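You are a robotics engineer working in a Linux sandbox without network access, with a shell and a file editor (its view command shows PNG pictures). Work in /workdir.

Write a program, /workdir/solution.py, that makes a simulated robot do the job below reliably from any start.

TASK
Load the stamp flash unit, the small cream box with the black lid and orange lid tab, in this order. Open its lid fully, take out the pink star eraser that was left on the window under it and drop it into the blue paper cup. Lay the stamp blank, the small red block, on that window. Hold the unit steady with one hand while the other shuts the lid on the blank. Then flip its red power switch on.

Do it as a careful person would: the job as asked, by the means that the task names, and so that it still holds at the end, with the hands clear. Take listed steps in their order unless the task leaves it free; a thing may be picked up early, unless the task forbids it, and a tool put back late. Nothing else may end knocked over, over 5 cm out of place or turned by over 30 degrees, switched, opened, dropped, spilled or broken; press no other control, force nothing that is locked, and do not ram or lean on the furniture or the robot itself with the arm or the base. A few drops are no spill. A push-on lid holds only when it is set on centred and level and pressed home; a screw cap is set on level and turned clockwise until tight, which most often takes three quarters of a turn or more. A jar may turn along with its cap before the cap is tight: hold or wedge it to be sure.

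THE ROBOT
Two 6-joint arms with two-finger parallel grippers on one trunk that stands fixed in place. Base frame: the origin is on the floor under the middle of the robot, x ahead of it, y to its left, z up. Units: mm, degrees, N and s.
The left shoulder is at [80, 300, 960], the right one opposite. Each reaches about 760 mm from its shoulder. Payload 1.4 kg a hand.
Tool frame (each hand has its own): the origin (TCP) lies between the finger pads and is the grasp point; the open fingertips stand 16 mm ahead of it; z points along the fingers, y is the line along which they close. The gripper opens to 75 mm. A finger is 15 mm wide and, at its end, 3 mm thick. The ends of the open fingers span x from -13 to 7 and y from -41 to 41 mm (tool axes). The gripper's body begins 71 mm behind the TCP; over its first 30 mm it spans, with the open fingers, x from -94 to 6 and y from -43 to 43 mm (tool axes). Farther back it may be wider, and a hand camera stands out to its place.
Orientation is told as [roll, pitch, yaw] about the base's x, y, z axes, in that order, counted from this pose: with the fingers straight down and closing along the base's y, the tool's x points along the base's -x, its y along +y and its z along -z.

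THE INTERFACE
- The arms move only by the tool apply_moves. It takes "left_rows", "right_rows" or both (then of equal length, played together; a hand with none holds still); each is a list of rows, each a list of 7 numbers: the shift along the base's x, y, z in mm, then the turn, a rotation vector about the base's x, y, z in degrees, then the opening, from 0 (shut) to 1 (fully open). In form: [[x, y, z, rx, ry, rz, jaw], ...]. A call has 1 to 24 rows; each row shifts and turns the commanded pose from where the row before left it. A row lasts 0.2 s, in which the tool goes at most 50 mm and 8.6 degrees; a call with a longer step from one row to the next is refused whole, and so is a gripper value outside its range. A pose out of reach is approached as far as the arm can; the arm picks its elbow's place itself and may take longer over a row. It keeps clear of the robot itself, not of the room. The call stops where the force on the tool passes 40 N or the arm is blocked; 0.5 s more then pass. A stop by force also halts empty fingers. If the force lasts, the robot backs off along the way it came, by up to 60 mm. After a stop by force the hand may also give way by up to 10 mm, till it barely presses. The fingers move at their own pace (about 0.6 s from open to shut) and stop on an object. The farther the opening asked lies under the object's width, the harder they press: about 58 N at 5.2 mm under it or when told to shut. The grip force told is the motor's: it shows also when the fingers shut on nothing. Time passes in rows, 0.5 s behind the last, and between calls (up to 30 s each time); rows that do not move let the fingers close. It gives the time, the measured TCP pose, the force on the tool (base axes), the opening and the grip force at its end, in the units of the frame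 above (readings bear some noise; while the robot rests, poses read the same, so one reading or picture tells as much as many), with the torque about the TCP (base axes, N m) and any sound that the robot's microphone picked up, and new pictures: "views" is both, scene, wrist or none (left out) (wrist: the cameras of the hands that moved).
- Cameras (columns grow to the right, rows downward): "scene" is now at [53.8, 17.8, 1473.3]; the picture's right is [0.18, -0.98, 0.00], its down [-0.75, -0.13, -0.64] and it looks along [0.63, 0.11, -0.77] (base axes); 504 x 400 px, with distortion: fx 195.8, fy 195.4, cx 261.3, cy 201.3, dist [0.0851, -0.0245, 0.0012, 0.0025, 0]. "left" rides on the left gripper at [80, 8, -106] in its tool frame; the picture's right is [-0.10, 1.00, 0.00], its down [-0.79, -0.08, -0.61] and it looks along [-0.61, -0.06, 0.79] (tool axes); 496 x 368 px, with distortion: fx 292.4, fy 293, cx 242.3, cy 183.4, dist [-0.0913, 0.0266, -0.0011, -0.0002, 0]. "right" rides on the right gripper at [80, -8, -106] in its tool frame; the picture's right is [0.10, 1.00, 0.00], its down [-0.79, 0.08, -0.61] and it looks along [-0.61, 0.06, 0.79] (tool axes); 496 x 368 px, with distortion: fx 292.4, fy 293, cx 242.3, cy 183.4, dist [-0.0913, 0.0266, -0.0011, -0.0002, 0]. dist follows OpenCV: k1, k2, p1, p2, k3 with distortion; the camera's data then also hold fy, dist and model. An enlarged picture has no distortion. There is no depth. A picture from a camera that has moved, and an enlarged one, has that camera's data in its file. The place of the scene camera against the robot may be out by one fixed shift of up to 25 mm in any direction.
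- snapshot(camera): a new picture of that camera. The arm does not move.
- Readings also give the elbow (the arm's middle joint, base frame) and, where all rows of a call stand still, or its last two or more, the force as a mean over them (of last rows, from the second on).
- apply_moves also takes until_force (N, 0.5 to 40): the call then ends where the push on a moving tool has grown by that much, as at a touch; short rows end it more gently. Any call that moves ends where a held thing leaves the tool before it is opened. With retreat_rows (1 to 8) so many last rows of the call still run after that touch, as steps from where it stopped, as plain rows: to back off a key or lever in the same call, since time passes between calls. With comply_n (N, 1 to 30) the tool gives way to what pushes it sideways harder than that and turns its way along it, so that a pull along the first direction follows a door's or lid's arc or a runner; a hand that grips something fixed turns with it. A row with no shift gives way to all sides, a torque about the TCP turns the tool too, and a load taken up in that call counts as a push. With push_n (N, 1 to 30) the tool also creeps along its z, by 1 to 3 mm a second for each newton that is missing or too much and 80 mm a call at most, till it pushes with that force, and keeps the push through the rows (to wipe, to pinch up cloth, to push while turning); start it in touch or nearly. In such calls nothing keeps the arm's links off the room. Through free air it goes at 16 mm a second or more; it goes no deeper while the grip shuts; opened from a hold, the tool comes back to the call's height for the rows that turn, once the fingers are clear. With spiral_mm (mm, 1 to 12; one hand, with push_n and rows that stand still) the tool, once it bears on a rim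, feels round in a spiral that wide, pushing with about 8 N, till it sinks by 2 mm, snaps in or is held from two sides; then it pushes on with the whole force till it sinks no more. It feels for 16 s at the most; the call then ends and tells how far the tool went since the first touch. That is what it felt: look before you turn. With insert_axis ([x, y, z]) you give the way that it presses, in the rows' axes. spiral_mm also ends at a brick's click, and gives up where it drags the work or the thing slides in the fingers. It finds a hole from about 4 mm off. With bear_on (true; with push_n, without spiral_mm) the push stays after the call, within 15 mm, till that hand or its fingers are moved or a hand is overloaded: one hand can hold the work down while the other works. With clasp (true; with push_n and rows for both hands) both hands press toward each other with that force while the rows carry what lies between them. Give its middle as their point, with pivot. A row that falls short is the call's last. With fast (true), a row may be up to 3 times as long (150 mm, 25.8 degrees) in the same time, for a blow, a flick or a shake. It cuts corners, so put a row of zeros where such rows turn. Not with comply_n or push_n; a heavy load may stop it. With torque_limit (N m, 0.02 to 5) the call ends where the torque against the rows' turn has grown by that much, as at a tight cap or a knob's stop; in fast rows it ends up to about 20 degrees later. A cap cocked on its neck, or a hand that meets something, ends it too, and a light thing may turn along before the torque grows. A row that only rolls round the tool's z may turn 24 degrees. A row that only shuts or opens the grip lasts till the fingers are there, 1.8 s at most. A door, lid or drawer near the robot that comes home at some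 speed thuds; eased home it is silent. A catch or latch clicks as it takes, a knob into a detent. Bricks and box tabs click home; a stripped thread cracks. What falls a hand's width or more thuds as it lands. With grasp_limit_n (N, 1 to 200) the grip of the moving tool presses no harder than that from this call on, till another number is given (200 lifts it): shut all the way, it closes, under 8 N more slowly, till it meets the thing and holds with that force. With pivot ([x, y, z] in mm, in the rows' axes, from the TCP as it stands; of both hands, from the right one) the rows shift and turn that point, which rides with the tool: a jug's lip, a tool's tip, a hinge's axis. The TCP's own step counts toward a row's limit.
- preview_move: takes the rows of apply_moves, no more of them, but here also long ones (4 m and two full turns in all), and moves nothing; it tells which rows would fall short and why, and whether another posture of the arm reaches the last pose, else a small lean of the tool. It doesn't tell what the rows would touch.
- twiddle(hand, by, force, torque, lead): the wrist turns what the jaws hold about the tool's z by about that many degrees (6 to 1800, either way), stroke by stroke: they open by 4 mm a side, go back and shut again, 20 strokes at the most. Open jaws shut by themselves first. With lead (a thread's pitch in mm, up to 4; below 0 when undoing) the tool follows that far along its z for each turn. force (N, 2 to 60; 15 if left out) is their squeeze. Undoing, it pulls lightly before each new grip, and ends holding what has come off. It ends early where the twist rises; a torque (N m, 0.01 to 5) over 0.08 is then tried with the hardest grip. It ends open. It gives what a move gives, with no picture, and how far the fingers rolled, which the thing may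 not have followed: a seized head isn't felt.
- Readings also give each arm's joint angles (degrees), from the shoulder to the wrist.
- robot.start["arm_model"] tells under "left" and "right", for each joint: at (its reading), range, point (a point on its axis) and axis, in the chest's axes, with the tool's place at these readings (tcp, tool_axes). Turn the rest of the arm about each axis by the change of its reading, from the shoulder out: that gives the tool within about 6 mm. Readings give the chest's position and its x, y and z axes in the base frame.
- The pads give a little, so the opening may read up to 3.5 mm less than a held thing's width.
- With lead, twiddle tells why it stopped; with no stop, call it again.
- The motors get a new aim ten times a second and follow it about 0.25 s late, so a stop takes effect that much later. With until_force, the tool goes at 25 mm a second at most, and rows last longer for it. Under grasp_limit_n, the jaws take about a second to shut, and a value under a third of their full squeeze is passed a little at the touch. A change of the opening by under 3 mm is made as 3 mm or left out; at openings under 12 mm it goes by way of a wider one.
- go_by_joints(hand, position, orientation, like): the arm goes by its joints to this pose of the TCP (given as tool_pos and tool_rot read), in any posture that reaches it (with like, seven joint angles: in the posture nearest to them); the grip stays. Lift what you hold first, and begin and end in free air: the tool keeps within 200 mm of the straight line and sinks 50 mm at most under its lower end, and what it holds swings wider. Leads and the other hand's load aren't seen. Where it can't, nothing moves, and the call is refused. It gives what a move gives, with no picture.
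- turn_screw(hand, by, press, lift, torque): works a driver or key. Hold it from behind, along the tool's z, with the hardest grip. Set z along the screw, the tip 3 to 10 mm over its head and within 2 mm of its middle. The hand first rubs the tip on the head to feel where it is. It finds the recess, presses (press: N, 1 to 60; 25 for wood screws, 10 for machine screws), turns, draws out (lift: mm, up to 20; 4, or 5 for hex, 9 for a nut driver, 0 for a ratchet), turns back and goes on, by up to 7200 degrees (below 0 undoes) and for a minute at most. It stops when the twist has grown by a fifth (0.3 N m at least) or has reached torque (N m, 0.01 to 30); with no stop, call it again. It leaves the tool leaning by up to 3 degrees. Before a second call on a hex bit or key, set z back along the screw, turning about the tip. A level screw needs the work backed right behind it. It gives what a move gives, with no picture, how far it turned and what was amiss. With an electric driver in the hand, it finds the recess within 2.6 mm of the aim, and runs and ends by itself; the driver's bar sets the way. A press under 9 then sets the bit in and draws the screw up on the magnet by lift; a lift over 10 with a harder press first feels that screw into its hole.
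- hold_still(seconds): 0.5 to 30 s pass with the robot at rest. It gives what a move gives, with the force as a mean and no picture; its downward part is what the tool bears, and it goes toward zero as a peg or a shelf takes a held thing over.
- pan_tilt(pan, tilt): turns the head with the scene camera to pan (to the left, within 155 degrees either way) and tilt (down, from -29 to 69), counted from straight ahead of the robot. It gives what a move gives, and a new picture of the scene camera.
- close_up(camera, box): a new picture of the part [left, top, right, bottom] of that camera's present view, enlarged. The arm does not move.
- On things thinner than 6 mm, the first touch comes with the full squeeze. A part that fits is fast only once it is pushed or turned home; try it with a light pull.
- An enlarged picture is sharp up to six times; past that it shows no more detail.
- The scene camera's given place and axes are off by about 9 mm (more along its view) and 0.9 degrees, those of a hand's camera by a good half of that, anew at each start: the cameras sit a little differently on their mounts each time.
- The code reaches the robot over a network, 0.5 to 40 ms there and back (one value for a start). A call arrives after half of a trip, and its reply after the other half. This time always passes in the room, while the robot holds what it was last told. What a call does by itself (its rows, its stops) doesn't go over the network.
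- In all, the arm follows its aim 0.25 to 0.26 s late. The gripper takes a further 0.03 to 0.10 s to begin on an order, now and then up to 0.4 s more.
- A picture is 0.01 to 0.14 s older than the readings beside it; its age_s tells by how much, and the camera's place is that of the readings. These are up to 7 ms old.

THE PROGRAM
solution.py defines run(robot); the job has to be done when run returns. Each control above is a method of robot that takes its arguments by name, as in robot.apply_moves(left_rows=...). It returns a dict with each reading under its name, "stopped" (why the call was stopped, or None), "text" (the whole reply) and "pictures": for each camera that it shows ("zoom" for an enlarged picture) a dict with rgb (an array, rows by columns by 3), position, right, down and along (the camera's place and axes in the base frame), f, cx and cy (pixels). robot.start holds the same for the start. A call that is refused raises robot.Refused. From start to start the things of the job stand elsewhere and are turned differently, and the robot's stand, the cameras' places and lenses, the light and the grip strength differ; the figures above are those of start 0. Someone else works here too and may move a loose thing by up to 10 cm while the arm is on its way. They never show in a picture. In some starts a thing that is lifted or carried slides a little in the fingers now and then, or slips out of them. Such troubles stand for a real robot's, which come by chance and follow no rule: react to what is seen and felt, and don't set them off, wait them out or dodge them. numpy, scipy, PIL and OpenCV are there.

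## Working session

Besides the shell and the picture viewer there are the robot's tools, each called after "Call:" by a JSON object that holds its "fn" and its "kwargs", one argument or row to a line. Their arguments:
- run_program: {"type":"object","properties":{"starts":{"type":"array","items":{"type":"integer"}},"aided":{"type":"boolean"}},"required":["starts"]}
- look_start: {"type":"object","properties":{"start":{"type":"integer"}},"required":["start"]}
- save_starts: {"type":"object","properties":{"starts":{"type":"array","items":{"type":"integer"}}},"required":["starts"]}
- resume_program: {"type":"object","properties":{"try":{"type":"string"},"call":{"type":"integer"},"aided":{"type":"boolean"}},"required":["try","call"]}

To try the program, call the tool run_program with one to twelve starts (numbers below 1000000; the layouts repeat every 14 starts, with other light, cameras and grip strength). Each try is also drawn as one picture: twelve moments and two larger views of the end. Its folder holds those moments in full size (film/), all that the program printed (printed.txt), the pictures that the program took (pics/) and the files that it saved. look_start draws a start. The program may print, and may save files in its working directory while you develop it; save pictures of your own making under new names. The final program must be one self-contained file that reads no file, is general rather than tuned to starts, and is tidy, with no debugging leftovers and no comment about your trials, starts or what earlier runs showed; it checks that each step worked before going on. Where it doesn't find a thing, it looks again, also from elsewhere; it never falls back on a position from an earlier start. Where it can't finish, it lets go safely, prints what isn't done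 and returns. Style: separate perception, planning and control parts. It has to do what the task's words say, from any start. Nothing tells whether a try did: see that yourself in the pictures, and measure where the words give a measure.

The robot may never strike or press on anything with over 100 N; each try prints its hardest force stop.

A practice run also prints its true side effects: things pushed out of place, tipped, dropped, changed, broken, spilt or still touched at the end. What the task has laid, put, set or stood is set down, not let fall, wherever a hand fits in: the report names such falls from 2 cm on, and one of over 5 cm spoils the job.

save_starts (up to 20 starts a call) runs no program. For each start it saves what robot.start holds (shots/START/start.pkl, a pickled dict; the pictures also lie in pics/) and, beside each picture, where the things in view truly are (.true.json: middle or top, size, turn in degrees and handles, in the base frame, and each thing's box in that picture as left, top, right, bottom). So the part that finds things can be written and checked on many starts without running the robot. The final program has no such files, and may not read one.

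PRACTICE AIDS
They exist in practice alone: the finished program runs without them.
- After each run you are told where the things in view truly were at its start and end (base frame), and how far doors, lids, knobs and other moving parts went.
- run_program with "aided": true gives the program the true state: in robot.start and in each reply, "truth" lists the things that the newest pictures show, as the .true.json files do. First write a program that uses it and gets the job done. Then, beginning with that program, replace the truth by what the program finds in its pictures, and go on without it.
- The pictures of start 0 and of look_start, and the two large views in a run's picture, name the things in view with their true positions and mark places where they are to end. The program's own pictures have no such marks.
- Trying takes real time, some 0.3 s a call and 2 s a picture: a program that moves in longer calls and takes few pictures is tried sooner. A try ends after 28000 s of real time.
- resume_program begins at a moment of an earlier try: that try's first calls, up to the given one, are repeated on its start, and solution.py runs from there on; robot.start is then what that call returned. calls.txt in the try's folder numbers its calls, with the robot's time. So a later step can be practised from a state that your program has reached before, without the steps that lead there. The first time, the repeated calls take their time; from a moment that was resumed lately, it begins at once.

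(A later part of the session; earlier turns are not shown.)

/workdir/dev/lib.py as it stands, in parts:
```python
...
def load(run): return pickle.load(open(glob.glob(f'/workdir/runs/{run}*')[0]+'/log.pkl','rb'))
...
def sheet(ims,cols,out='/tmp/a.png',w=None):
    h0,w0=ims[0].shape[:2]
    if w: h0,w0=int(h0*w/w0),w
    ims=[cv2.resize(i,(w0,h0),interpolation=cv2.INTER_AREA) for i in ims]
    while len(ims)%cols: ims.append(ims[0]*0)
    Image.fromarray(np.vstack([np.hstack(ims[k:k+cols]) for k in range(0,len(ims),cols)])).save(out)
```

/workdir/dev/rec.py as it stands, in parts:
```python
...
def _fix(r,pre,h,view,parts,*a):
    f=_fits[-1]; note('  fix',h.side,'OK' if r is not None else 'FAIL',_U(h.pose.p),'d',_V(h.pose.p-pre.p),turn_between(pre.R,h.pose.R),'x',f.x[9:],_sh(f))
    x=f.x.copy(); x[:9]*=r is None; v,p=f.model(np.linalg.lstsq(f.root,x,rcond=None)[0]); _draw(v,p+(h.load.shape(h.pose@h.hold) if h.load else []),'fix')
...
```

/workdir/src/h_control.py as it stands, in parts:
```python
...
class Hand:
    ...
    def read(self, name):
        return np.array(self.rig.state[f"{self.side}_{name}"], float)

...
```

```bash
cd /workdir; cat src/b_shapes.py src/d_finding.py
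```

```text
# ======================================================================================================
# Shapes of the things. A part's shade names the picture channel in which it stands out.
# ======================================================================================================


class Box:
    """A box with rounded edges."""

    def __init__(self, name, frame, low, high, rounding=0.0, shade=None):
        low, high = np.array(low, float), np.array(high, float)
        self.name, self.shade, self.rounding = name, shade, rounding
        self.pose, self.half = Pose(frame.at((low + high) / 2), frame.R), (high - low) / 2

    def outline(self, eye, step):
        """Points of the silhouette as seen from eye, with outward normals and tangents (own frame)."""
        core, found = np.maximum(self.half - self.rounding, 0), []
        for k, a, b in itertools.product(range(3), (-1, 1), (-1, 1)):
            i, j = (k + 1) % 3, (k + 2) % 3
            away = np.array([a * eye[i] - core[i], b * eye[j] - core[j]])
            if core[k] < 1.2 or norm(away) <= self.rounding:
                continue
            for side in (-1, 1):
                angle = np.arctan2(away[1], away[0]) + side * np.arccos(self.rounding / norm(away))
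                if min(np.cos(angle), np.sin(angle)) < 0:
                    continue
                normal, corner = np.zeros(3), np.zeros(3)
                normal[[i, j]], corner[[i, j]] = (a * np.cos(angle), b * np.sin(angle)), (a * core[i], b * core[j])
                corner, along = corner + self.rounding * normal, np.eye(3)[k] * max(core[k] - 1, 1)
                found.append(along_edge(corner - along, corner + along, normal, step))
        return found

    def hides(self, eye, points):
        """Which of the points lie behind it as seen from eye."""
        start, ray = self.pose.local(eye), (points - eye) @ self.pose.R + 1e-9
        half = self.half - 0.3 * self.rounding - 0.05
        a, b = (-half - start) / ray, (half - start) / ray
        enter, leave = np.minimum(a, b).max(1), np.maximum(a, b).min(1)
        return (enter < leave) & (enter < 0.999) & (leave > 0)

    def distance(self, points):
        """Signed distance of the points from its surface."""
        over = np.abs(self.pose.local(points)) - (self.half - self.rounding)
        return norm(np.maximum(over, 0)) + np.minimum(over.max(-1), 0) - self.rounding


class Cone(Box):
    """An upright cylinder or cut-off cone."""

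    def __init__(self, name, frame, foot, height, radii, shade=None):
        half = np.array([max(radii), max(radii), 0])
        super().__init__(name, frame, foot - half, foot + half + Z * height, 0.0, shade)
        self.radii = radii

    def outline(self, eye, step):
        angles = np.linspace(0, 2 * np.pi, max(16, int(9 * self.half[0] / step)), endpoint=False)
        out = np.c_[np.cos(angles), np.sin(angles), 0 * angles]
        foot, top = out * self.radii[0] - Z * self.half[2], out * self.radii[1] + Z * self.half[2]
        wall = direction(np.cross(np.cross(Z, out), top - foot))
        facing, found = ((eye - foot) * wall).sum(1) > 0, []
        for ring, cap_faces in ((foot, eye[2] < -self.half[2]), (top, eye[2] > self.half[2])):
            on = facing != cap_faces
            tangents = np.cross(Z, out[on])
            normals = direction(np.cross(tangents, ring[on] - eye))
            found.append((ring[on], normals * np.sign((normals * ring[on]).sum(1))[:, None], tangents))
        if self.half[2] > 10:
            for k in np.flatnonzero(facing != np.roll(facing, 1)):
                found.append(along_edge((foot[k] + foot[k - 1]) / 2, (top[k] + top[k - 1]) / 2, wall[k], step))
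        return found

    def distance(self, points):
        own = self.pose.local(points)
        radius = np.interp(own[..., 2], [-self.half[2], self.half[2]], self.radii)
        over = np.stack([norm(own[..., :2]) - radius, np.abs(own[..., 2]) - self.half[2]], -1)
        return norm(np.maximum(over, 0)) + np.minimum(over.max(-1), 0)


class Star(Box):
    """A flat five-pointed star with one point along its x."""

    def __init__(self, name, frame, outer, inner, height, shade):
        super().__init__(name, frame, (-outer, -outer, 0), (outer, outer, height), 0.0, shade)
        angles = np.radians(np.arange(10) * 36)
        self.corners = np.c_[np.cos(angles), np.sin(angles), 0 * angles] * np.tile([outer, inner], 5)[:, None]

    def covers(self, own):
        """Whether points of its own frame lie in the star."""
        radius, angle = norm(own[..., :2]), np.abs(wrap(np.arctan2(own[..., 1], own[..., 0]), 0.4 * np.pi))
        outward = np.cross(self.corners[1] - self.corners[0], Z)
        within = radius * (np.cos(angle) * outward[0] + np.sin(angle) * outward[1]) < self.corners[0] @ outward
        return within & (np.abs(own[..., 2]) < self.half[2])

    def outline(self, eye, step):
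        up, edges = Z * self.half[2], []
        for a, b in zip(self.corners, np.roll(self.corners, -1, 0)):
            edges += [(a + up, b + up), (a - up, b - up)]
        found = []
        for a, b in edges + [(corner - up, corner + up) for corner in self.corners[::2]]:
            across = direction(np.cross(b - a, a - eye))
            points, normals, tangents = along_edge(a, b, across, step / 2)
            sights = points[:, None] + direction(points - eye)[:, None] * np.arange(-36, 36, 0.7)[:, None]
            ahead, behind = (self.covers(sights + side * across).any(1) for side in (1, -1))
            on = ahead != behind
            found.append((points[on], (normals * np.where(behind, 1, -1)[:, None])[on], tangents[on]))
        return found

    def hides(self, eye, points):
        own = self.pose.local(points)
        sights = own[:, None] + direction(self.pose.local(eye) - own)[:, None] * np.arange(1, 160, 2.5)[:, None]
        return self.covers(sights).any(1)


class Finger:
    """The outline of one finger as the hand's own camera sees it (tool frame)."""

    name, shade, pose = "finger", "dark", Pose()
    OUTER = [(6.5, 0.6, 16), (6.5, 1.9, 16), (6.5, 2.2, 14), (6.5, 6.5, -10.5), (6.5, 23.6, -52)]
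    INNER = [(-8.4, -0.85, 11), (-39.1, 1.1, -22)]
    SHADOW = [(6.5, 0, 16), (6.5, 2, 16), (6.5, 6.5, -11), (6.5, 24, -52), (6.5, 24, -72), (-70, 0, -72),
              (-60, 0, -42), (-6, -1, 14)]

    def __init__(self, side, gap):
        self.place = lambda points: (np.array(points, float) + Y * gap / 2) * [1, side, 1]

    def outline(self, eye, step):
        outer, inside, found = self.place(self.OUTER), self.place((6.5, 1, -20)), []
        for a, b in (outer[0:2], outer[2:4], outer[3:5], self.place(self.INNER)):
            normal = direction(np.cross(b - a, a - eye))
            found.append(along_edge(a, b, -normal * np.sign(normal @ (inside - a)), step))
        return found

    def hides(self, eye, points):
        return np.zeros(len(points), bool)


def along_edge(a, b, normal, step):
    """Outline points, normals and tangents of a straight edge."""
    count = max(2, int(norm(b - a) / step))
    points = a + np.outer((np.arange(count) + 0.5) / count, b - a)
    return points, np.tile(normal, (count, 1)), np.tile(direction(b - a), (count, 1))


# The unit's frame: origin on the bench under its middle, x along the hinge, y to its back.
UNIT_TOP = 80.0
WINDOW = np.array([0.0, 5.0, UNIT_TOP])
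WINDOW_HALF = np.array([54.8, 39.7])
TAB = np.array([0.0, -59.0, 120.0])
HINGE = np.array([0.0, 85.0, 110.0])
SWITCH = np.array([-70.0, -90.0, 42.0])
LID_HALF_WIDTH, LID_OPEN = 64.2, 100.0
LEVER_OFF, LEVER_ON = -24.0, 24.0
BOLD_PARTS = ("lid", "tab", "button", "display", "plate", "lever")  # these show in any light
CUP_RADIUS, CUP_HEIGHT = 37.4, 70.0


def lid_frame(unit, angle):
    return unit @ Pose(HINGE, turn(-X * angle))


def lever_frame(unit, angle):
    return unit @ Pose(SWITCH, turn(-X * angle))


def unit_parts(unit, lid_angle, lever_angle):
    lid, lever = lid_frame(unit, lid_angle), lever_frame(unit, lever_angle)
    return [Box("body", unit, (-100, -90, 5.5), (100, 90, UNIT_TOP), 10, "pale"),
            Box("lid", lid, (-LID_HALF_WIDTH, -129.5, -6.6), (LID_HALF_WIDTH, 4, 9.5), 4, "dark"),
            Box("tab", lid, (-28.6, -159, -1), (28.6, -130, 10.5), 2, "orange"),
            Box("hinge", unit, (-60, 75, UNIT_TOP), (60, 91, 100), 1),
            Box("window", unit, WINDOW - [*WINDOW_HALF, 0], WINDOW + [*WINDOW_HALF, 0.3], 0, "dark"),
            Cone("button", unit, np.array([70, -64, UNIT_TOP]), 7.2, (10.3, 10.3), "orange"),
            Box("display", unit, (-38.6, -90.8, 33.3), (18.2, -90, 57.7), 0, "dark"),
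            Box("plate", unit, (-82.5, -90.5, 17.5), (-57.5, -90, 66.8), 0, "dark"),
            Box("lever", lever, (-7, -27, -2.7), (7, -5, 2.7), 2, "red")]


def blank_parts(frame):
    return [Box("blank", frame, (-26.5, -15.3, 7.5), (26.5, 15.3, 22.8), 3, "red"),
            Box("blank foot", frame, (-24.8, -13.8, 0), (24.8, 13.8, 8), 1.5, "grey")]


def eraser_parts(frame):
    return [Star("eraser", frame, 18.7, 8.6, 13.5, "pink")]


def cup_parts(frame):
    return [Cone("cup", frame, np.zeros(3), CUP_HEIGHT, (28, CUP_RADIUS), "blue")]


def blinds(parts):
    """The same parts, only hiding what lies behind them."""
    parts = [copy.copy(part) for part in parts]
    for part in parts:
        part.shade = None
    return parts


# ======================================================================================================
# Perception: finding the things
# ======================================================================================================

WORK_AREA = ((280, 940), (-620, 620))  # x and y within the arms' reach
BENCH_HEIGHT = 880.0


class Thing:
    """A loose thing. place lies under its middle on its support; rest tells which of its sides is down."""

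    def __init__(self, name, shape, size, period, rests=(Pose(),)):
        self.name, self.shape, self.size, self.period, self.rests = name, shape, size, period, rests
        self.place, self.rest, self.shade = None, rests[0], shape(Pose())[0].shade
        self.tried = []  # grasp poses that did not get hold of it

    @property
    def frame(self):
        return self.place @ self.rest

    @property
    def upright(self):
        return self.rest is self.rests[0]

    def shifted(self, x):
        """Its place after a shift along x and y and a turn about z."""
        return self.place.moved((x[0], x[1], 0), Z * x[2])

    def parts(self, x=(0, 0, 0)):
        return self.shape(self.shifted(x) @ self.rest)

    def corners(self):
        """The corners of the boxes round its parts, in its own frame."""
        signs = np.array(list(itertools.product((-1, 1), repeat=3)))
        return np.vstack([part.pose.at(signs * part.half) for part in self.shape(Pose())])

    def share(self, fit):
        return fit.share(*(part.name for part in self.shape(Pose())))


class Bench:
    """What is known about the things on the bench."""

    def __init__(self):
        self.unit, self.lid, self.lever = None, 0.0, LEVER_OFF
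        self.cup = Thing("cup", cup_parts, 75, 1)
        self.eraser = Thing("eraser", eraser_parts, 30, 72, (Pose(), Pose((6.7, 0, 15.1), turn(Y * -90))))
        self.blank = Thing("blank", blank_parts, 42, 180,
                           (Pose(), Pose((0, 0, 22.8), turn(X * 180)),
                            *(Pose((0, 11.5 * way, 15.3), turn(X * 90 * way)) for way in (1, -1)),
                            *(Pose((-11.5 * way, 0, 26.5), turn(Y * 90 * way)) for way in (1, -1))))

    def fixture(self, lid=None):
        return unit_parts(self.unit, self.lid if lid is None else lid, self.lever)

    def loose(self, but=None):
        things = (self.cup, self.eraser, self.blank)
        return [part for thing in things if thing.place and thing is not but for part in thing.parts()]

    def obstacles(self, but=None):
        top = Box("bench", Pose(self.unit.p), (-900, -1200, -60), (900, 1200, 0))
        return [top, *self.fixture(), *self.loose(but)]

    def level_under(self, point):
        """The height of the surface under the point: the unit's top or the bench."""
        body = self.fixture()[0]
        return self.unit.p[2] + UNIT_TOP * (np.abs(self.unit.local(point)[:2]) < body.half[:2]).all()


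def spots(view, shade, height, size, count):
    """Places on a level plane where a patch of that shade and size stands out, with their contrast."""
    cell, found = 4.0, []
    grid = np.stack(np.meshgrid(*(np.arange(*span, cell) for span in WORK_AREA), [height]), -1)[:, :, 0]
    plan, shown = view.sample(shade, grid), view.shows(view.project(grid))
    contrast = (cv2.GaussianBlur(plan, (0, 0), size / 4 / cell) - cv2.GaussianBlur(plan, (0, 0), size / cell)) * shown
    while len(found) < count and contrast.max() > 0.06:
        found.append((contrast.max(), grid.reshape(-1, 3)[contrast.argmax()]))
        contrast[norm(grid - found[-1][1]) < 1.2 * size] = 0
    return found


def unit_guesses(view):
    """Poses of the shut unit, likeliest first: an orange patch at a dark square on something pale."""
    lid = [(u, v, TAB[2]) for u in (-50, 0, 50) for v in (-32, 20, 75)]
    rim = [(-85, -40, 75), (-85, 10, 75), (-85, -78, 75), (-40, -82, 75), (85, -30, 75), (85, 20, 75)]

    def likeness(unit):
        dark = np.percentile(view.sample("dark", unit.at(lid)), 20) - np.median(view.sample("dark", unit.at(rim)))
        orange = view.sample("orange", unit.at([TAB]))[0] - np.median(view.sample("orange", unit.at(rim)))
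        return min(dark, orange) + 0.2 * dark

    turns = [turn(Z * yaw) for yaw in range(0, 360, 5)]
    guesses = [max((Pose(spot - R @ TAB, R) for R in turns), key=likeness)
               for _, spot in spots(view, "orange", BENCH_HEIGHT + TAB[2], 45, 14)]
    return sorted(guesses, key=likeness, reverse=True)[:3]


def fit_shut_unit(view, guess):
    """The shut unit's pose, and the shift and turn of the camera that set it level on the bench; or None."""
    def model(x):
        camera, unit = view.pose.moved(Z * x[0], (x[1], x[2], 0)), guess.moved(x[3:6], Z * x[6])
        return view.seen_from(camera), unit_parts(unit, 0, LEVER_OFF)

    fit = Fit(model, [16, 1, 1, 30, 30, 5, 8], 80, 3.0)
    return (guess.moved(fit.x[3:6], Z * fit.x[6]), np.r_[0, 0, fit.x[:3], 0]) if fit.share() > 0.65 else None


def fit_camera(view, bench):
    """The shift and turn of the camera that bring the unit to where it is known to stand."""
    def model(x):
        return view.seen_from(view.pose.moved(x[:3], x[3:])), bench.fixture()

    fit = Fit(model, [8, 8, 8, 0.7, 0.7, 0.7], 50, 3.0)
    return fit.x if fit.share() > 0.65 else np.zeros(6)


def fit_mount(view, gap):
    """The pose of a hand's camera in the tool frame, corrected by the outline of the fingers."""
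    def model(x):
        return view.seen_from(view.pose.moved(x[:3], x[3:])), [Finger(side, gap) for side in (-1, 1)]

    fit = Fit(model, [5, 4, 5, 0.35, 0.35, 0.35], 30, 2.0)
    return view.pose.moved(fit.x[:3], fit.x[3:]) if fit.share() > 0.7 else view.pose


def fit_hold(view, thing, hold):
    """The pose of a held thing in the tool frame, corrected by how far it has slid or turned between the pads."""
    fit = Fit(lambda x: (view, thing.shape(hold.moved(x[:3], Y * x[3]))), [6, 1.5, 6, 9], 40, 2.0)
    return hold.moved(fit.x[:3], Y * fit.x[3]) if fit.share() > 0.6 else hold


def beside_hand(view, gap):
    """The pixels of a hand camera's view (posed in the tool frame) that the hand itself leaves open."""
    mask = np.zeros(view.free.shape, np.uint8)
    body = [(6.5, -62, -60), (6.5, 62, -60), (6.5, 62, -120), (6.5, -62, -120)]
    for shape in [body] + [Finger(side, gap).place(Finger.SHADOW) for side in (-1, 1)]:
        cv2.fillPoly(mask, [np.round(view.project(shape)).astype(np.int32)], 1)
    return cv2.dilate(mask, np.ones((9, 9), np.uint8)) == 0


def fit_unit(view, bench, lid_angles):
    """Updates the unit's place and its lid's angle from a picture. Tells whether it matched."""
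    def model(lid):
        return lambda x: (view, unit_parts(bench.unit.moved((x[0], x[1], 0), Z * x[2]), lid + x[3], bench.lever)
                          + blinds(bench.loose()))

    for lid in lid_angles:
        fit = Fit(model(lid), [45, 45, 8, 6], 140)
        if fit.share() > 0.65 and fit.share("lid", "tab") > 0.55:
            bench.unit, bench.lid = bench.unit.moved((fit.x[0], fit.x[1], 0), Z * fit.x[2]), lid + fit.x[3]
            return True
    return False


def fit_lever(view, bench):
    """Updates the angle of the switch's lever from a picture. Tells whether it matched."""
    def model(lever):
        return lambda x: (view, unit_parts(bench.unit.moved(x[:3]), bench.lid, lever + x[3]))

    fits = {lever: Fit(model(lever), [1.5, 1.5, 1.5, 8], 14, 2.0, 1) for lever in (LEVER_OFF, 0, LEVER_ON)}
    lever, fit = max(fits.items(), key=lambda entry: entry[1].share("lever"))
    if fit.share("lever") > 0.55:
        bench.lever = lever + fit.x[3]
    return fit.share("lever") > 0.55


def fit_thing(view, bench, thing, spot):
    """Looks for the thing near a spot on its support, in every turn and on each side. Tells whether it is there."""
    trial, screens, found = copy.copy(thing), blinds(bench.fixture()), []
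    for trial.rest in thing.rests:
        for yaw in range(0, thing.period if trial.upright else 180, 24):
            trial.place = Pose(spot, turn(Z * yaw))
            fit = Fit(lambda x: (view, trial.parts(x) + screens), [12, 12, 15], 55, 3.0, 1)
            found.append((fit.share() - 0.03 * (not trial.upright), trial.shifted(fit.x), trial.rest))
    share, place, rest = max(found, key=lambda entry: entry[0])
    if share > 0.64:
        thing.place, thing.rest = place, rest
    return share > 0.64


def locate(thing, bench, view, enlarge):
    """Finds a loose thing on the bench or on the unit. enlarge(point, radius) gives a closer picture."""
    middle, candidates = 0.7 * thing.corners()[:, 2].max(), []
    for level in bench.unit.p[2] + np.array([0, UNIT_TOP]):
        for contrast, spot in spots(view, thing.shade, level + middle, thing.size, 10):
            hidden = any(part.hides(view.pose.p, spot[None])[0] for part in bench.fixture())
            if not hidden and abs(bench.level_under(spot) - level) < 1:
                nearness = np.exp(-norm((spot - (thing.place or bench.unit).p)[:2]) / 150)
                candidates.append((contrast * (1 + 4 * nearness), spot))
    for _, spot in sorted(candidates, key=lambda entry: -entry[0])[:6]:
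        if fit_thing(enlarge(spot, 60 + thing.size), bench, thing, spot - Z * middle):
            return True
    return False


def pink_in_cup(view, cup):
    """Whether something much redder than the cup shows through its mouth."""
    grid = np.stack(np.meshgrid(np.arange(-40, 41), np.arange(-40, 41), [CUP_HEIGHT]), -1).reshape(-1, 3)
    mouth = cup.place.at(grid[norm(grid[:, :2]) < CUP_RADIUS - 3])
    redness = view.sample("red", mouth[view.shows(view.project(mouth))])
    return len(redness) > 500 and (redness > np.percentile(redness, 25) + 0.4).sum() > 30


def on_window(bench, thing):
    """Whether the thing lies upright and wholly on the window."""
    corners = bench.unit.local(thing.frame.at(thing.corners())) - WINDOW
    return thing.upright and abs(corners[:, 2].min()) < 3 and (np.abs(corners[:, :2]) < WINDOW_HALF).all()
```

View /workdir/runs/023_start101/film.png

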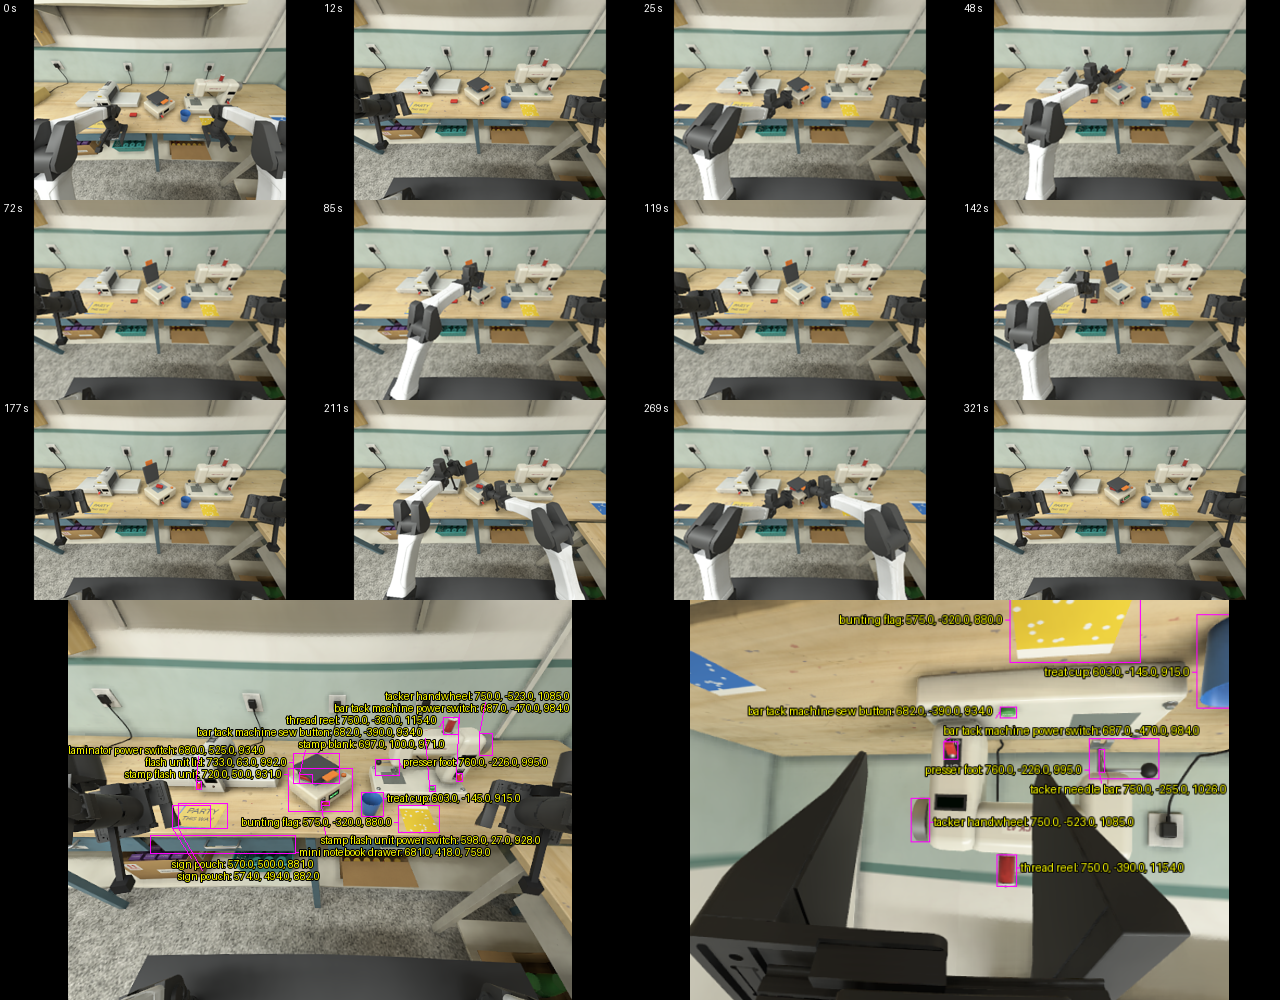

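```bash
cd /workdir; ls runs/023_start101 runs/023_start101/film | tr '\n' ' '; cat src/c_fitting.py; cat dev/lib.py
```

```text
runs/023_start101: calls.txt d013_cup.png d015_blank.png d016_unit.png d018_fix.png d020_fix.png d048_unit.png d049_unit.png d051_cup.png d053_eraser.png d055_fix.png d059_fix.png d061_fix.png d071_fix.png d075_fix.png d082_cup.png d088_unit.png d090_blank.png d092_fix.png d095_fix.png d097_fix.png d107_fix.png d115_blank.png d116_unit.png d118_fix.png d120_fix.png d126_fix.png d128_fix.png d134_blank.png d162_unit.png d163_unit.png d166_cup.png d168_fix.png d170_fix.png d172_fix.png d191_unit.png film film.png log.pkl notes.txt pics printed.txt solution.py  runs/023_start101/film: 00_0s.png 01_12s.png 02_25s.png 03_48s.png 04_72s.png 05_85s.png 06_119s.png 07_142s.png 08_177s.png 09_211s.png 10_269s.png 11_321s.png 

# ======================================================================================================
# Perception: pictures, and fitting shapes to their edges
# ======================================================================================================

# Weights of the logarithms of red, green and blue.
SHADES = {"dark": (-1 / 3, -1 / 3, -1 / 3), "orange": (1, -0.5, -0.5), "red": (1, -1, 0), "pale": (-2, 0, 2),
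          "blue": (-1, 0, 1), "pink": (0.4, -1, 0.6), "grey": (-0.93, -0.33, 0.26)}


class View:
    """A picture with its camera. free marks the pixels that the robot's own hand leaves open."""

    def __init__(self, picture):
        axes = np.array([picture["right"], picture["down"], picture["along"]], float).T
        self.pose = Pose(picture["position"], Rotation.from_matrix(axes).as_matrix())
        self.rgb = np.asarray(picture["rgb"])
        self.size = np.array(self.rgb.shape[1::-1])
        self.focal = np.array([picture["f"], picture.get("fy", picture["f"])], float)
        self.centre = np.array([picture["cx"], picture["cy"]], float)
        self.distortion = np.array(picture.get("dist", np.zeros(5)), float)
        self.free = np.ones(self.rgb.shape[:2], bool)
        self.channels = {}

    def seen_from(self, pose):
        view = copy.copy(self)
        view.pose = pose
        return view

    def project(self, points):
        own = self.pose.local(points)
        x, y = (np.clip(own[..., k] / np.maximum(own[..., 2], 1.0), -2, 2) for k in (0, 1))
        k1, k2, p1, p2, _ = self.distortion
        r2 = np.minimum(x * x + y * y, 2.5)
        gain = 1 + k1 * r2 + k2 * r2 * r2
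        return np.stack([x * gain + 2 * p1 * x * y + p2 * (r2 + 2 * x * x),
                         y * gain + p1 * (r2 + 2 * y * y) + 2 * p2 * x * y], -1) * self.focal + self.centre

    def shows(self, pixels, border=3):
        inside = ((pixels >= border) & (pixels <= self.size - 1 - border)).all(-1)
        column, row = np.moveaxis(np.clip(np.round(pixels), 0, self.size - 1).astype(int), -1, 0)
        return inside & self.free[row, column]

    def channel(self, shade, blur):
        """Contrast of logarithms, so that its steps depend little on the light."""
        if (shade, blur) not in self.channels:
            logs = np.log(cv2.GaussianBlur(self.rgb.astype(np.float32), (0, 0), blur) + 25)
            self.channels[shade, blur] = logs @ np.array(SHADES[shade], np.float32)
        return self.channels[shade, blur]

    def sample(self, shade, points):
        """The channel's values where these points appear."""
        pixels = self.project(points)
        return map_coordinates(self.channel(shade, 0.6), [pixels[..., 1], pixels[..., 0]], order=1, mode="nearest")


class Outline:
    """Points on the visible silhouettes of some parts, with their pixels and outward picture normals."""

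    def __init__(self, view, parts, step):
        found = [(np.zeros((0, 3)), np.zeros(0, int), np.zeros((0, 2)), np.zeros((0, 2)))]
        for index, part in enumerate(parts):
            edges = part.outline(part.pose.local(view.pose.p), step) if part.shade else []
            if not edges:
                continue
            own, normals, tangents = (np.vstack(a) for a in zip(*edges))
            points = part.pose.at(own)
            pixels = view.project(points)
            across = direction(view.project(part.pose.at(own + tangents)) - pixels)[:, ::-1] * [-1, 1]
            across *= np.sign(((view.project(part.pose.at(own + normals)) - pixels) * across).sum(1))[:, None]
            keep = ((pixels > 3) & (pixels < view.size - 4)).all(1)
            for other in parts:
                if other is not part:
                    keep &= ~other.hides(view.pose.p, points)
            found.append((own[keep], np.full(keep.sum(), index), pixels[keep], across[keep]))
        self.own, self.part, self.pixels, self.normals = (np.concatenate(a) for a in zip(*found))
        self.shades = np.array([str(part.shade) for part in parts])[self.part]
        self.names = np.array([part.name for part in parts])[self.part]

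    def reproject(self, view, parts):
        axes, places = (np.array([getattr(part.pose, k) for part in parts])[self.part] for k in "Rp")
        return view.project(np.einsum("nij,nj->ni", axes, self.own) + places)

    def nearest_edges(self, view, reach, blur):
        """The pixel and the strength of the best edge across each point."""
        steps = np.arange(-reach - 1, reach + 1.01, 0.5)
        probes = self.pixels[:, None] + steps[:, None] * self.normals[:, None]
        profile = np.zeros(probes.shape[:2])
        for shade in np.unique(self.shades):
            on = self.shades == shade
            profile[on] = map_coordinates(view.channel(shade, blur), [probes[on, :, 1], probes[on, :, 0]],
                                          order=1, mode="nearest")
        drop, steps = (profile[:, :-4] - profile[:, 4:]) * max(blur, 1), steps[2:-2]
        drop = np.where((self.shades == "pale")[:, None], np.abs(drop), drop) * view.shows(probes[:, 2:-2], 0)
        best = np.clip((drop * (1 - 0.3 * (steps / reach) ** 2)).argmax(1), 1, len(steps) - 2)
        before, peak, after = (drop[np.arange(len(best)), best + k] for k in (-1, 0, 1))
        vertex = 0.5 * (before - after) / np.minimum(before - 2 * peak + after, -1e-6)
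        offset = steps[best] + 0.5 * np.clip(vertex, -1, 1)
        return self.pixels + self.normals * offset[:, None], peak * (before > 0) * (after > 0)

    def likely_shifts(self, view, reach, count):
        """The shifts of the whole outline, within reach pixels, that lay it best on the picture's edges."""
        stride = max(1, reach // 20)
        blur, grid, pad = 1.5 * stride, np.arange(-reach, reach + 1, stride), reach + 2
        score, free = np.zeros((len(grid), len(grid))), np.pad(view.free, pad)
        for shade in np.unique(self.shades):
            on = self.shades == shade
            down, right = (np.pad(g, pad) * free * blur * 4 for g in np.gradient(view.channel(shade, blur)))
            for (column, row), (nx, ny) in zip(np.round(self.pixels[on]).astype(int) + pad, self.normals[on]):
                near = np.s_[row - reach:row + reach + 1:stride, column - reach:column + reach + 1:stride]
                drop, askew = -(right[near] * nx + down[near] * ny), np.abs(right[near] * ny - down[near] * nx)
                score += np.clip((0.7 * np.abs(drop) if shade == "pale" else drop) - askew, 0, 0.4)
        for _ in range(count):
            i, j = np.unravel_index(score.argmax(), score.shape)
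            score[max(0, i - 4):i + 5, max(0, j - 4):j + 5] = 0
            yield np.array([grid[j], grid[i]], float)


class Fit:
    """Fits parameters so that the parts' outlines lie on the picture's edges.

    model(x) gives the view and the parts for the parameters x, whose prior mean is zero. spread holds
    their prior standard deviations, or a square root of their covariance. The outline is sought up to
    reach pixels from where the prior puts it. Inside, z stands for x in units of the spread.
    """

    STAGES = ((14, 2.5), (10, 2.0), (6, 1.2), (4, 0.8), (3, 0.8))  # reach and blur, in pixels

    def __init__(self, model, spread, reach, step=5.0, guesses=3):
        self.root = np.diag(spread).astype(float) if np.ndim(spread) == 1 else spread
        self.model, self.step = (lambda z: model(self.root @ z)), step
        start = np.zeros(self.root.shape[1])
        self.x, self.covariance, self.score, self.matched = self.root @ start, self.root @ self.root.T, 0.0, {}
        view, parts = self.model(start)
        outline = Outline(view, parts, step)
        if len(outline.part) < 8:
            return
        stages, weights = [stage for stage in self.STAGES if stage[0] <= reach], np.full(len(outline.part), 0.02)
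        self.refine(start, stages)
        for shift in outline.likely_shifts(view, reach, guesses):
            self.refine(self.solve(start, outline, outline.pixels + shift, weights, 30)[0], stages)

    def solve(self, z, outline, targets, weights, slack):
        """One robust least-squares step that draws the outline to the target pixels."""
        def misses(at):
            return ((outline.reproject(*self.model(at)) - targets) * outline.normals).sum(1)

        miss, change = misses(z), np.zeros(len(z))
        slopes = np.stack([(misses(z + d) - miss) / 0.01 for d in np.eye(len(z)) * 0.01], 1)
        for scale, power in ((3, 1), (1, 1), (1, 2), (1, 2), (1, 2), (1, 2)):
            trust = weights / (1 + ((miss + slopes @ change) / (slack * scale)) ** 2) ** power
            information = slopes.T @ (slopes * trust[:, None]) + np.eye(len(z))
            change = -np.linalg.solve(information, slopes.T @ (trust * miss) + z)
        return z + change, miss + slopes @ change, information

    def refine(self, z, stages):
        """Follows the nearest edges from coarse to fine, and keeps the result if it is the best so far."""
        for reach, blur in stages:
            view, parts = self.model(z)
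            outline = Outline(view, parts, self.step)
            if len(outline.part) < 8:
                return
            targets, strength = outline.nearest_edges(view, reach, blur)
            weights = np.clip(strength / 0.15, 0, 1) * (strength > 0.03) * np.where(outline.shades == "pale", 0.3, 1)
            z, miss, information = self.solve(z, outline, targets, weights / 4, reach / 3)
        score = (weights * np.exp(-miss ** 2 / 2)).sum() - 0.25 * z @ z
        if score > self.score:
            self.x, self.score = self.root @ z, score
            self.covariance = self.root @ np.linalg.inv(information) @ self.root.T
            shown, good = view.shows(outline.pixels), (np.abs(miss) < 1.3) & (strength > 0.04)
            self.matched = {name: (good[on].sum(), on.sum()) for name in np.unique(outline.names)
                            for on in [shown & (outline.names == name)]}

    def share(self, *names):
        """The share of these parts' visible outline (of all, if none is named) that lies on edges."""
        counts = [self.matched.get(name, (0, 0)) for name in names or self.matched]
        return sum(c[0] for c in counts) / max(sum(c[1] for c in counts), 4)
import glob,pickle,sys,os
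for f in sorted(glob.glob('/workdir/src/[a-z]_*.py')): exec(compile(open(f).read(),f,'exec'))
np.set_printoptions(suppress=True, precision=1, linewidth=220)
from PIL import Image
def load(run): return pickle.load(open(glob.glob(f'/workdir/runs/{run}*')[0]+'/log.pkl','rb'))
def rpose(r,h): return Pose(r[h+'_tool_pos'],Rotation.from_euler('xyz',r[h+'_tool_rot'],degrees=True).as_matrix()@FINGERS_DOWN)
def draw(view,parts,scale=1):
    im=cv2.resize(view.rgb,None,fx=scale,fy=scale,interpolation=cv2.INTER_CUBIC); o=Outline(view,parts,3)
    for p,s in zip(o.pixels,view.shows(o.pixels)): cv2.circle(im,tuple(np.round((p+.5)*scale-.5).astype(int)),1 if scale>1 else 0,(0,255,0) if s else (255,0,255),-1)
    return im
def sheet(ims,cols,out='/tmp/a.png',w=None):
    h0,w0=ims[0].shape[:2]
    if w: h0,w0=int(h0*w/w0),w
    ims=[cv2.resize(i,(w0,h0),interpolation=cv2.INTER_AREA) for i in ims]
    while len(ims)%cols: ims.append(ims[0]*0)
    Image.fromarray(np.vstack([np.hstack(ims[k:k+cols]) for k in range(0,len(ims),cols)])).save(out)
```

```bash
cd /workdir/dev; cat > /tmp/v.py <<'EOF'
from lib import *
import re
ims=[]
for s in (101,100,103,104,105,106,107,108,109,111):
    run=f'023_start{s}'; L=load(run); t=open(f'/workdir/runs/{run}/notes.txt').read()
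    n=int(re.search(r'\[(\d+)\] == switch_on 0',t).group(1))
    im=L[n][2]['pictures']['zoom']['rgb']; h,w=im.shape[:2]
    im=np.ascontiguousarray(im[h//5:h*9//10,w//5:w*4//5]); cv2.putText(im,str(s),(5,20),0,0.7,(255,255,0),2); ims.append(im)
print(h,w)
L=load('023_start101')
for n in (134,):
    im=L[n][2]['pictures']['zoom']['rgb']; ims.append(im)
sheet(ims,4,w=330)
EOF
PYTHONPATH=. python3 /tmp/v.py
```

```text
Traceback (most recent call last):
  File "/tmp/v.py", line 1, in <module>
    from lib import *
  File "/workdir/dev/lib.py", line 2, in <module>
    for f in sorted(glob.glob('/workdir/src/[a-z]_*.py')): exec(compile(open(f).read(),f,'exec'))
                                                           ~~~~^^^^^^^^^^^^^^^^^^^^^^^^^^^^^^^^^^
  File "/workdir/src/a_geometry.py", line 12, in <module>
    import cv2
ModuleNotFoundError: No module named 'cv2'
```

View /tmp/a.png

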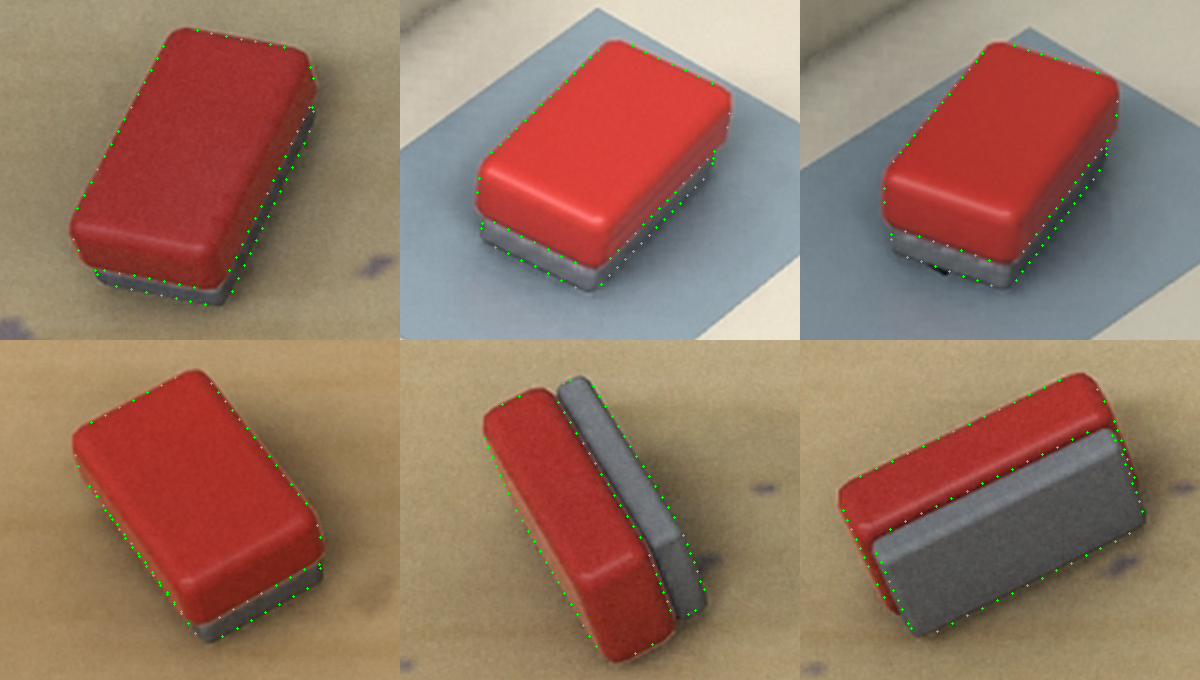

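```bash
cd /workdir/dev; echo "PYTHONPATH=$PYTHONPATH"; cat > py.sh <<'EOF'
#!/bin/bash
cd /workdir/dev; PYTHONPATH=.:$PYTHONPATH python3 "$@"
EOF
chmod +x py.sh; ./py.sh /tmp/v.py
```

```text
396 504
```

View /tmp/a.png

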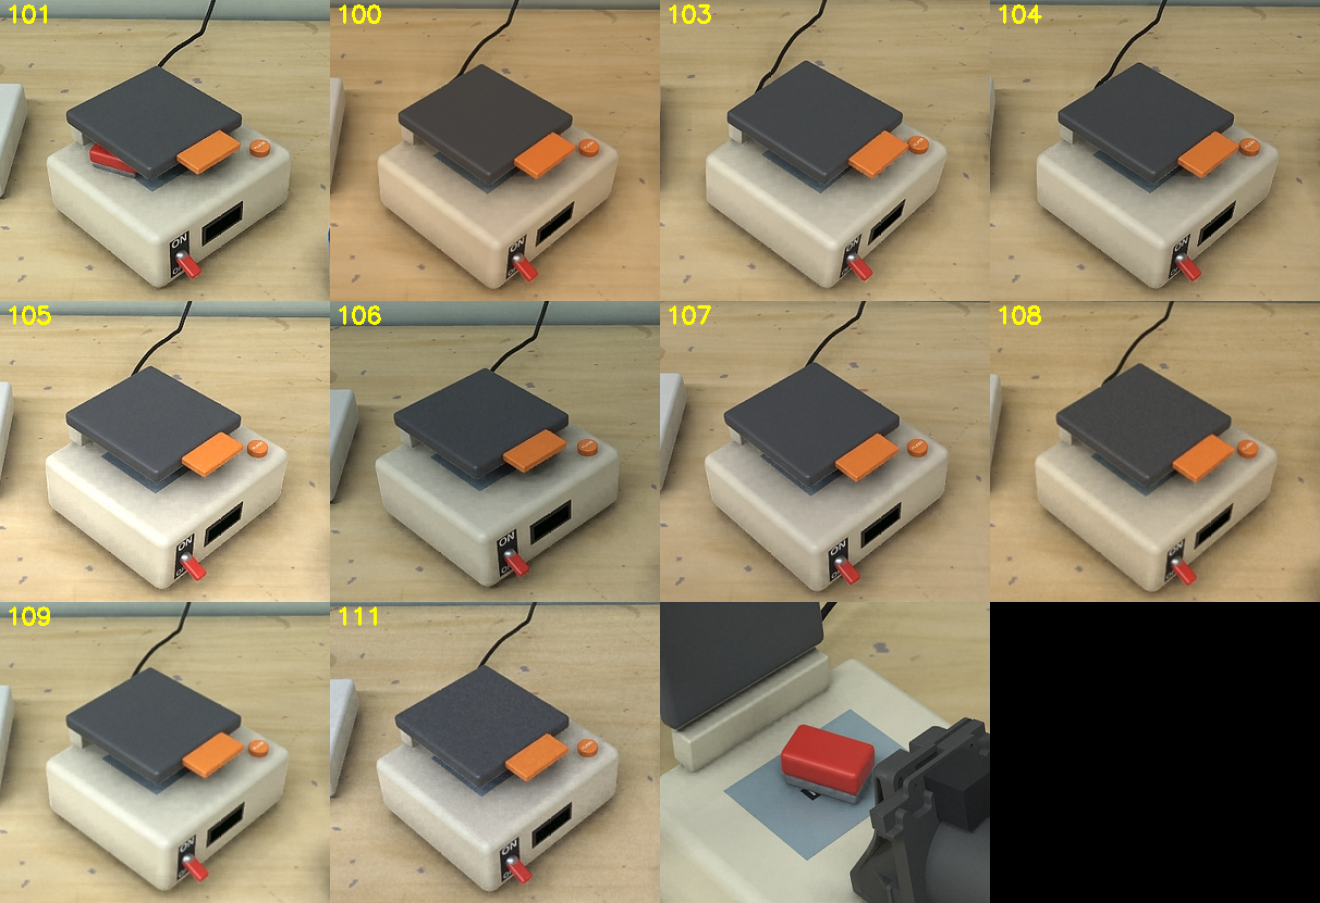

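```bash
cd /workdir/dev; cat > /tmp/v.py <<'EOF'
from lib import *
import re
ims=[]
for s in (101,104,107):
    run=f'023_start{s}'; L=load(run); t=open(f'/workdir/runs/{run}/notes.txt').read()
    t=t[t.index('== switch_on 0'):]
    for n,side in re.findall(r'\[(\d+)\]\s+fix (\w+)',t)[:3]:
        im=L[int(n)][2]['pictures'][side]['rgb'].copy(); cv2.putText(im,f'{s} {n} {side}',(5,20),0,0.7,(255,255,0),2); ims.append(im)
sheet(ims,3,w=440)
import cv2
ims=[cv2.imread(f'/workdir/runs/023_start110/d0{n}_fix.png')[...,::-1] for n in (18,20,26,28)]
sheet(ims,2,'/tmp/b.png',w=660)
EOF
./py.sh /tmp/v.py
```

```text
(no output)
```

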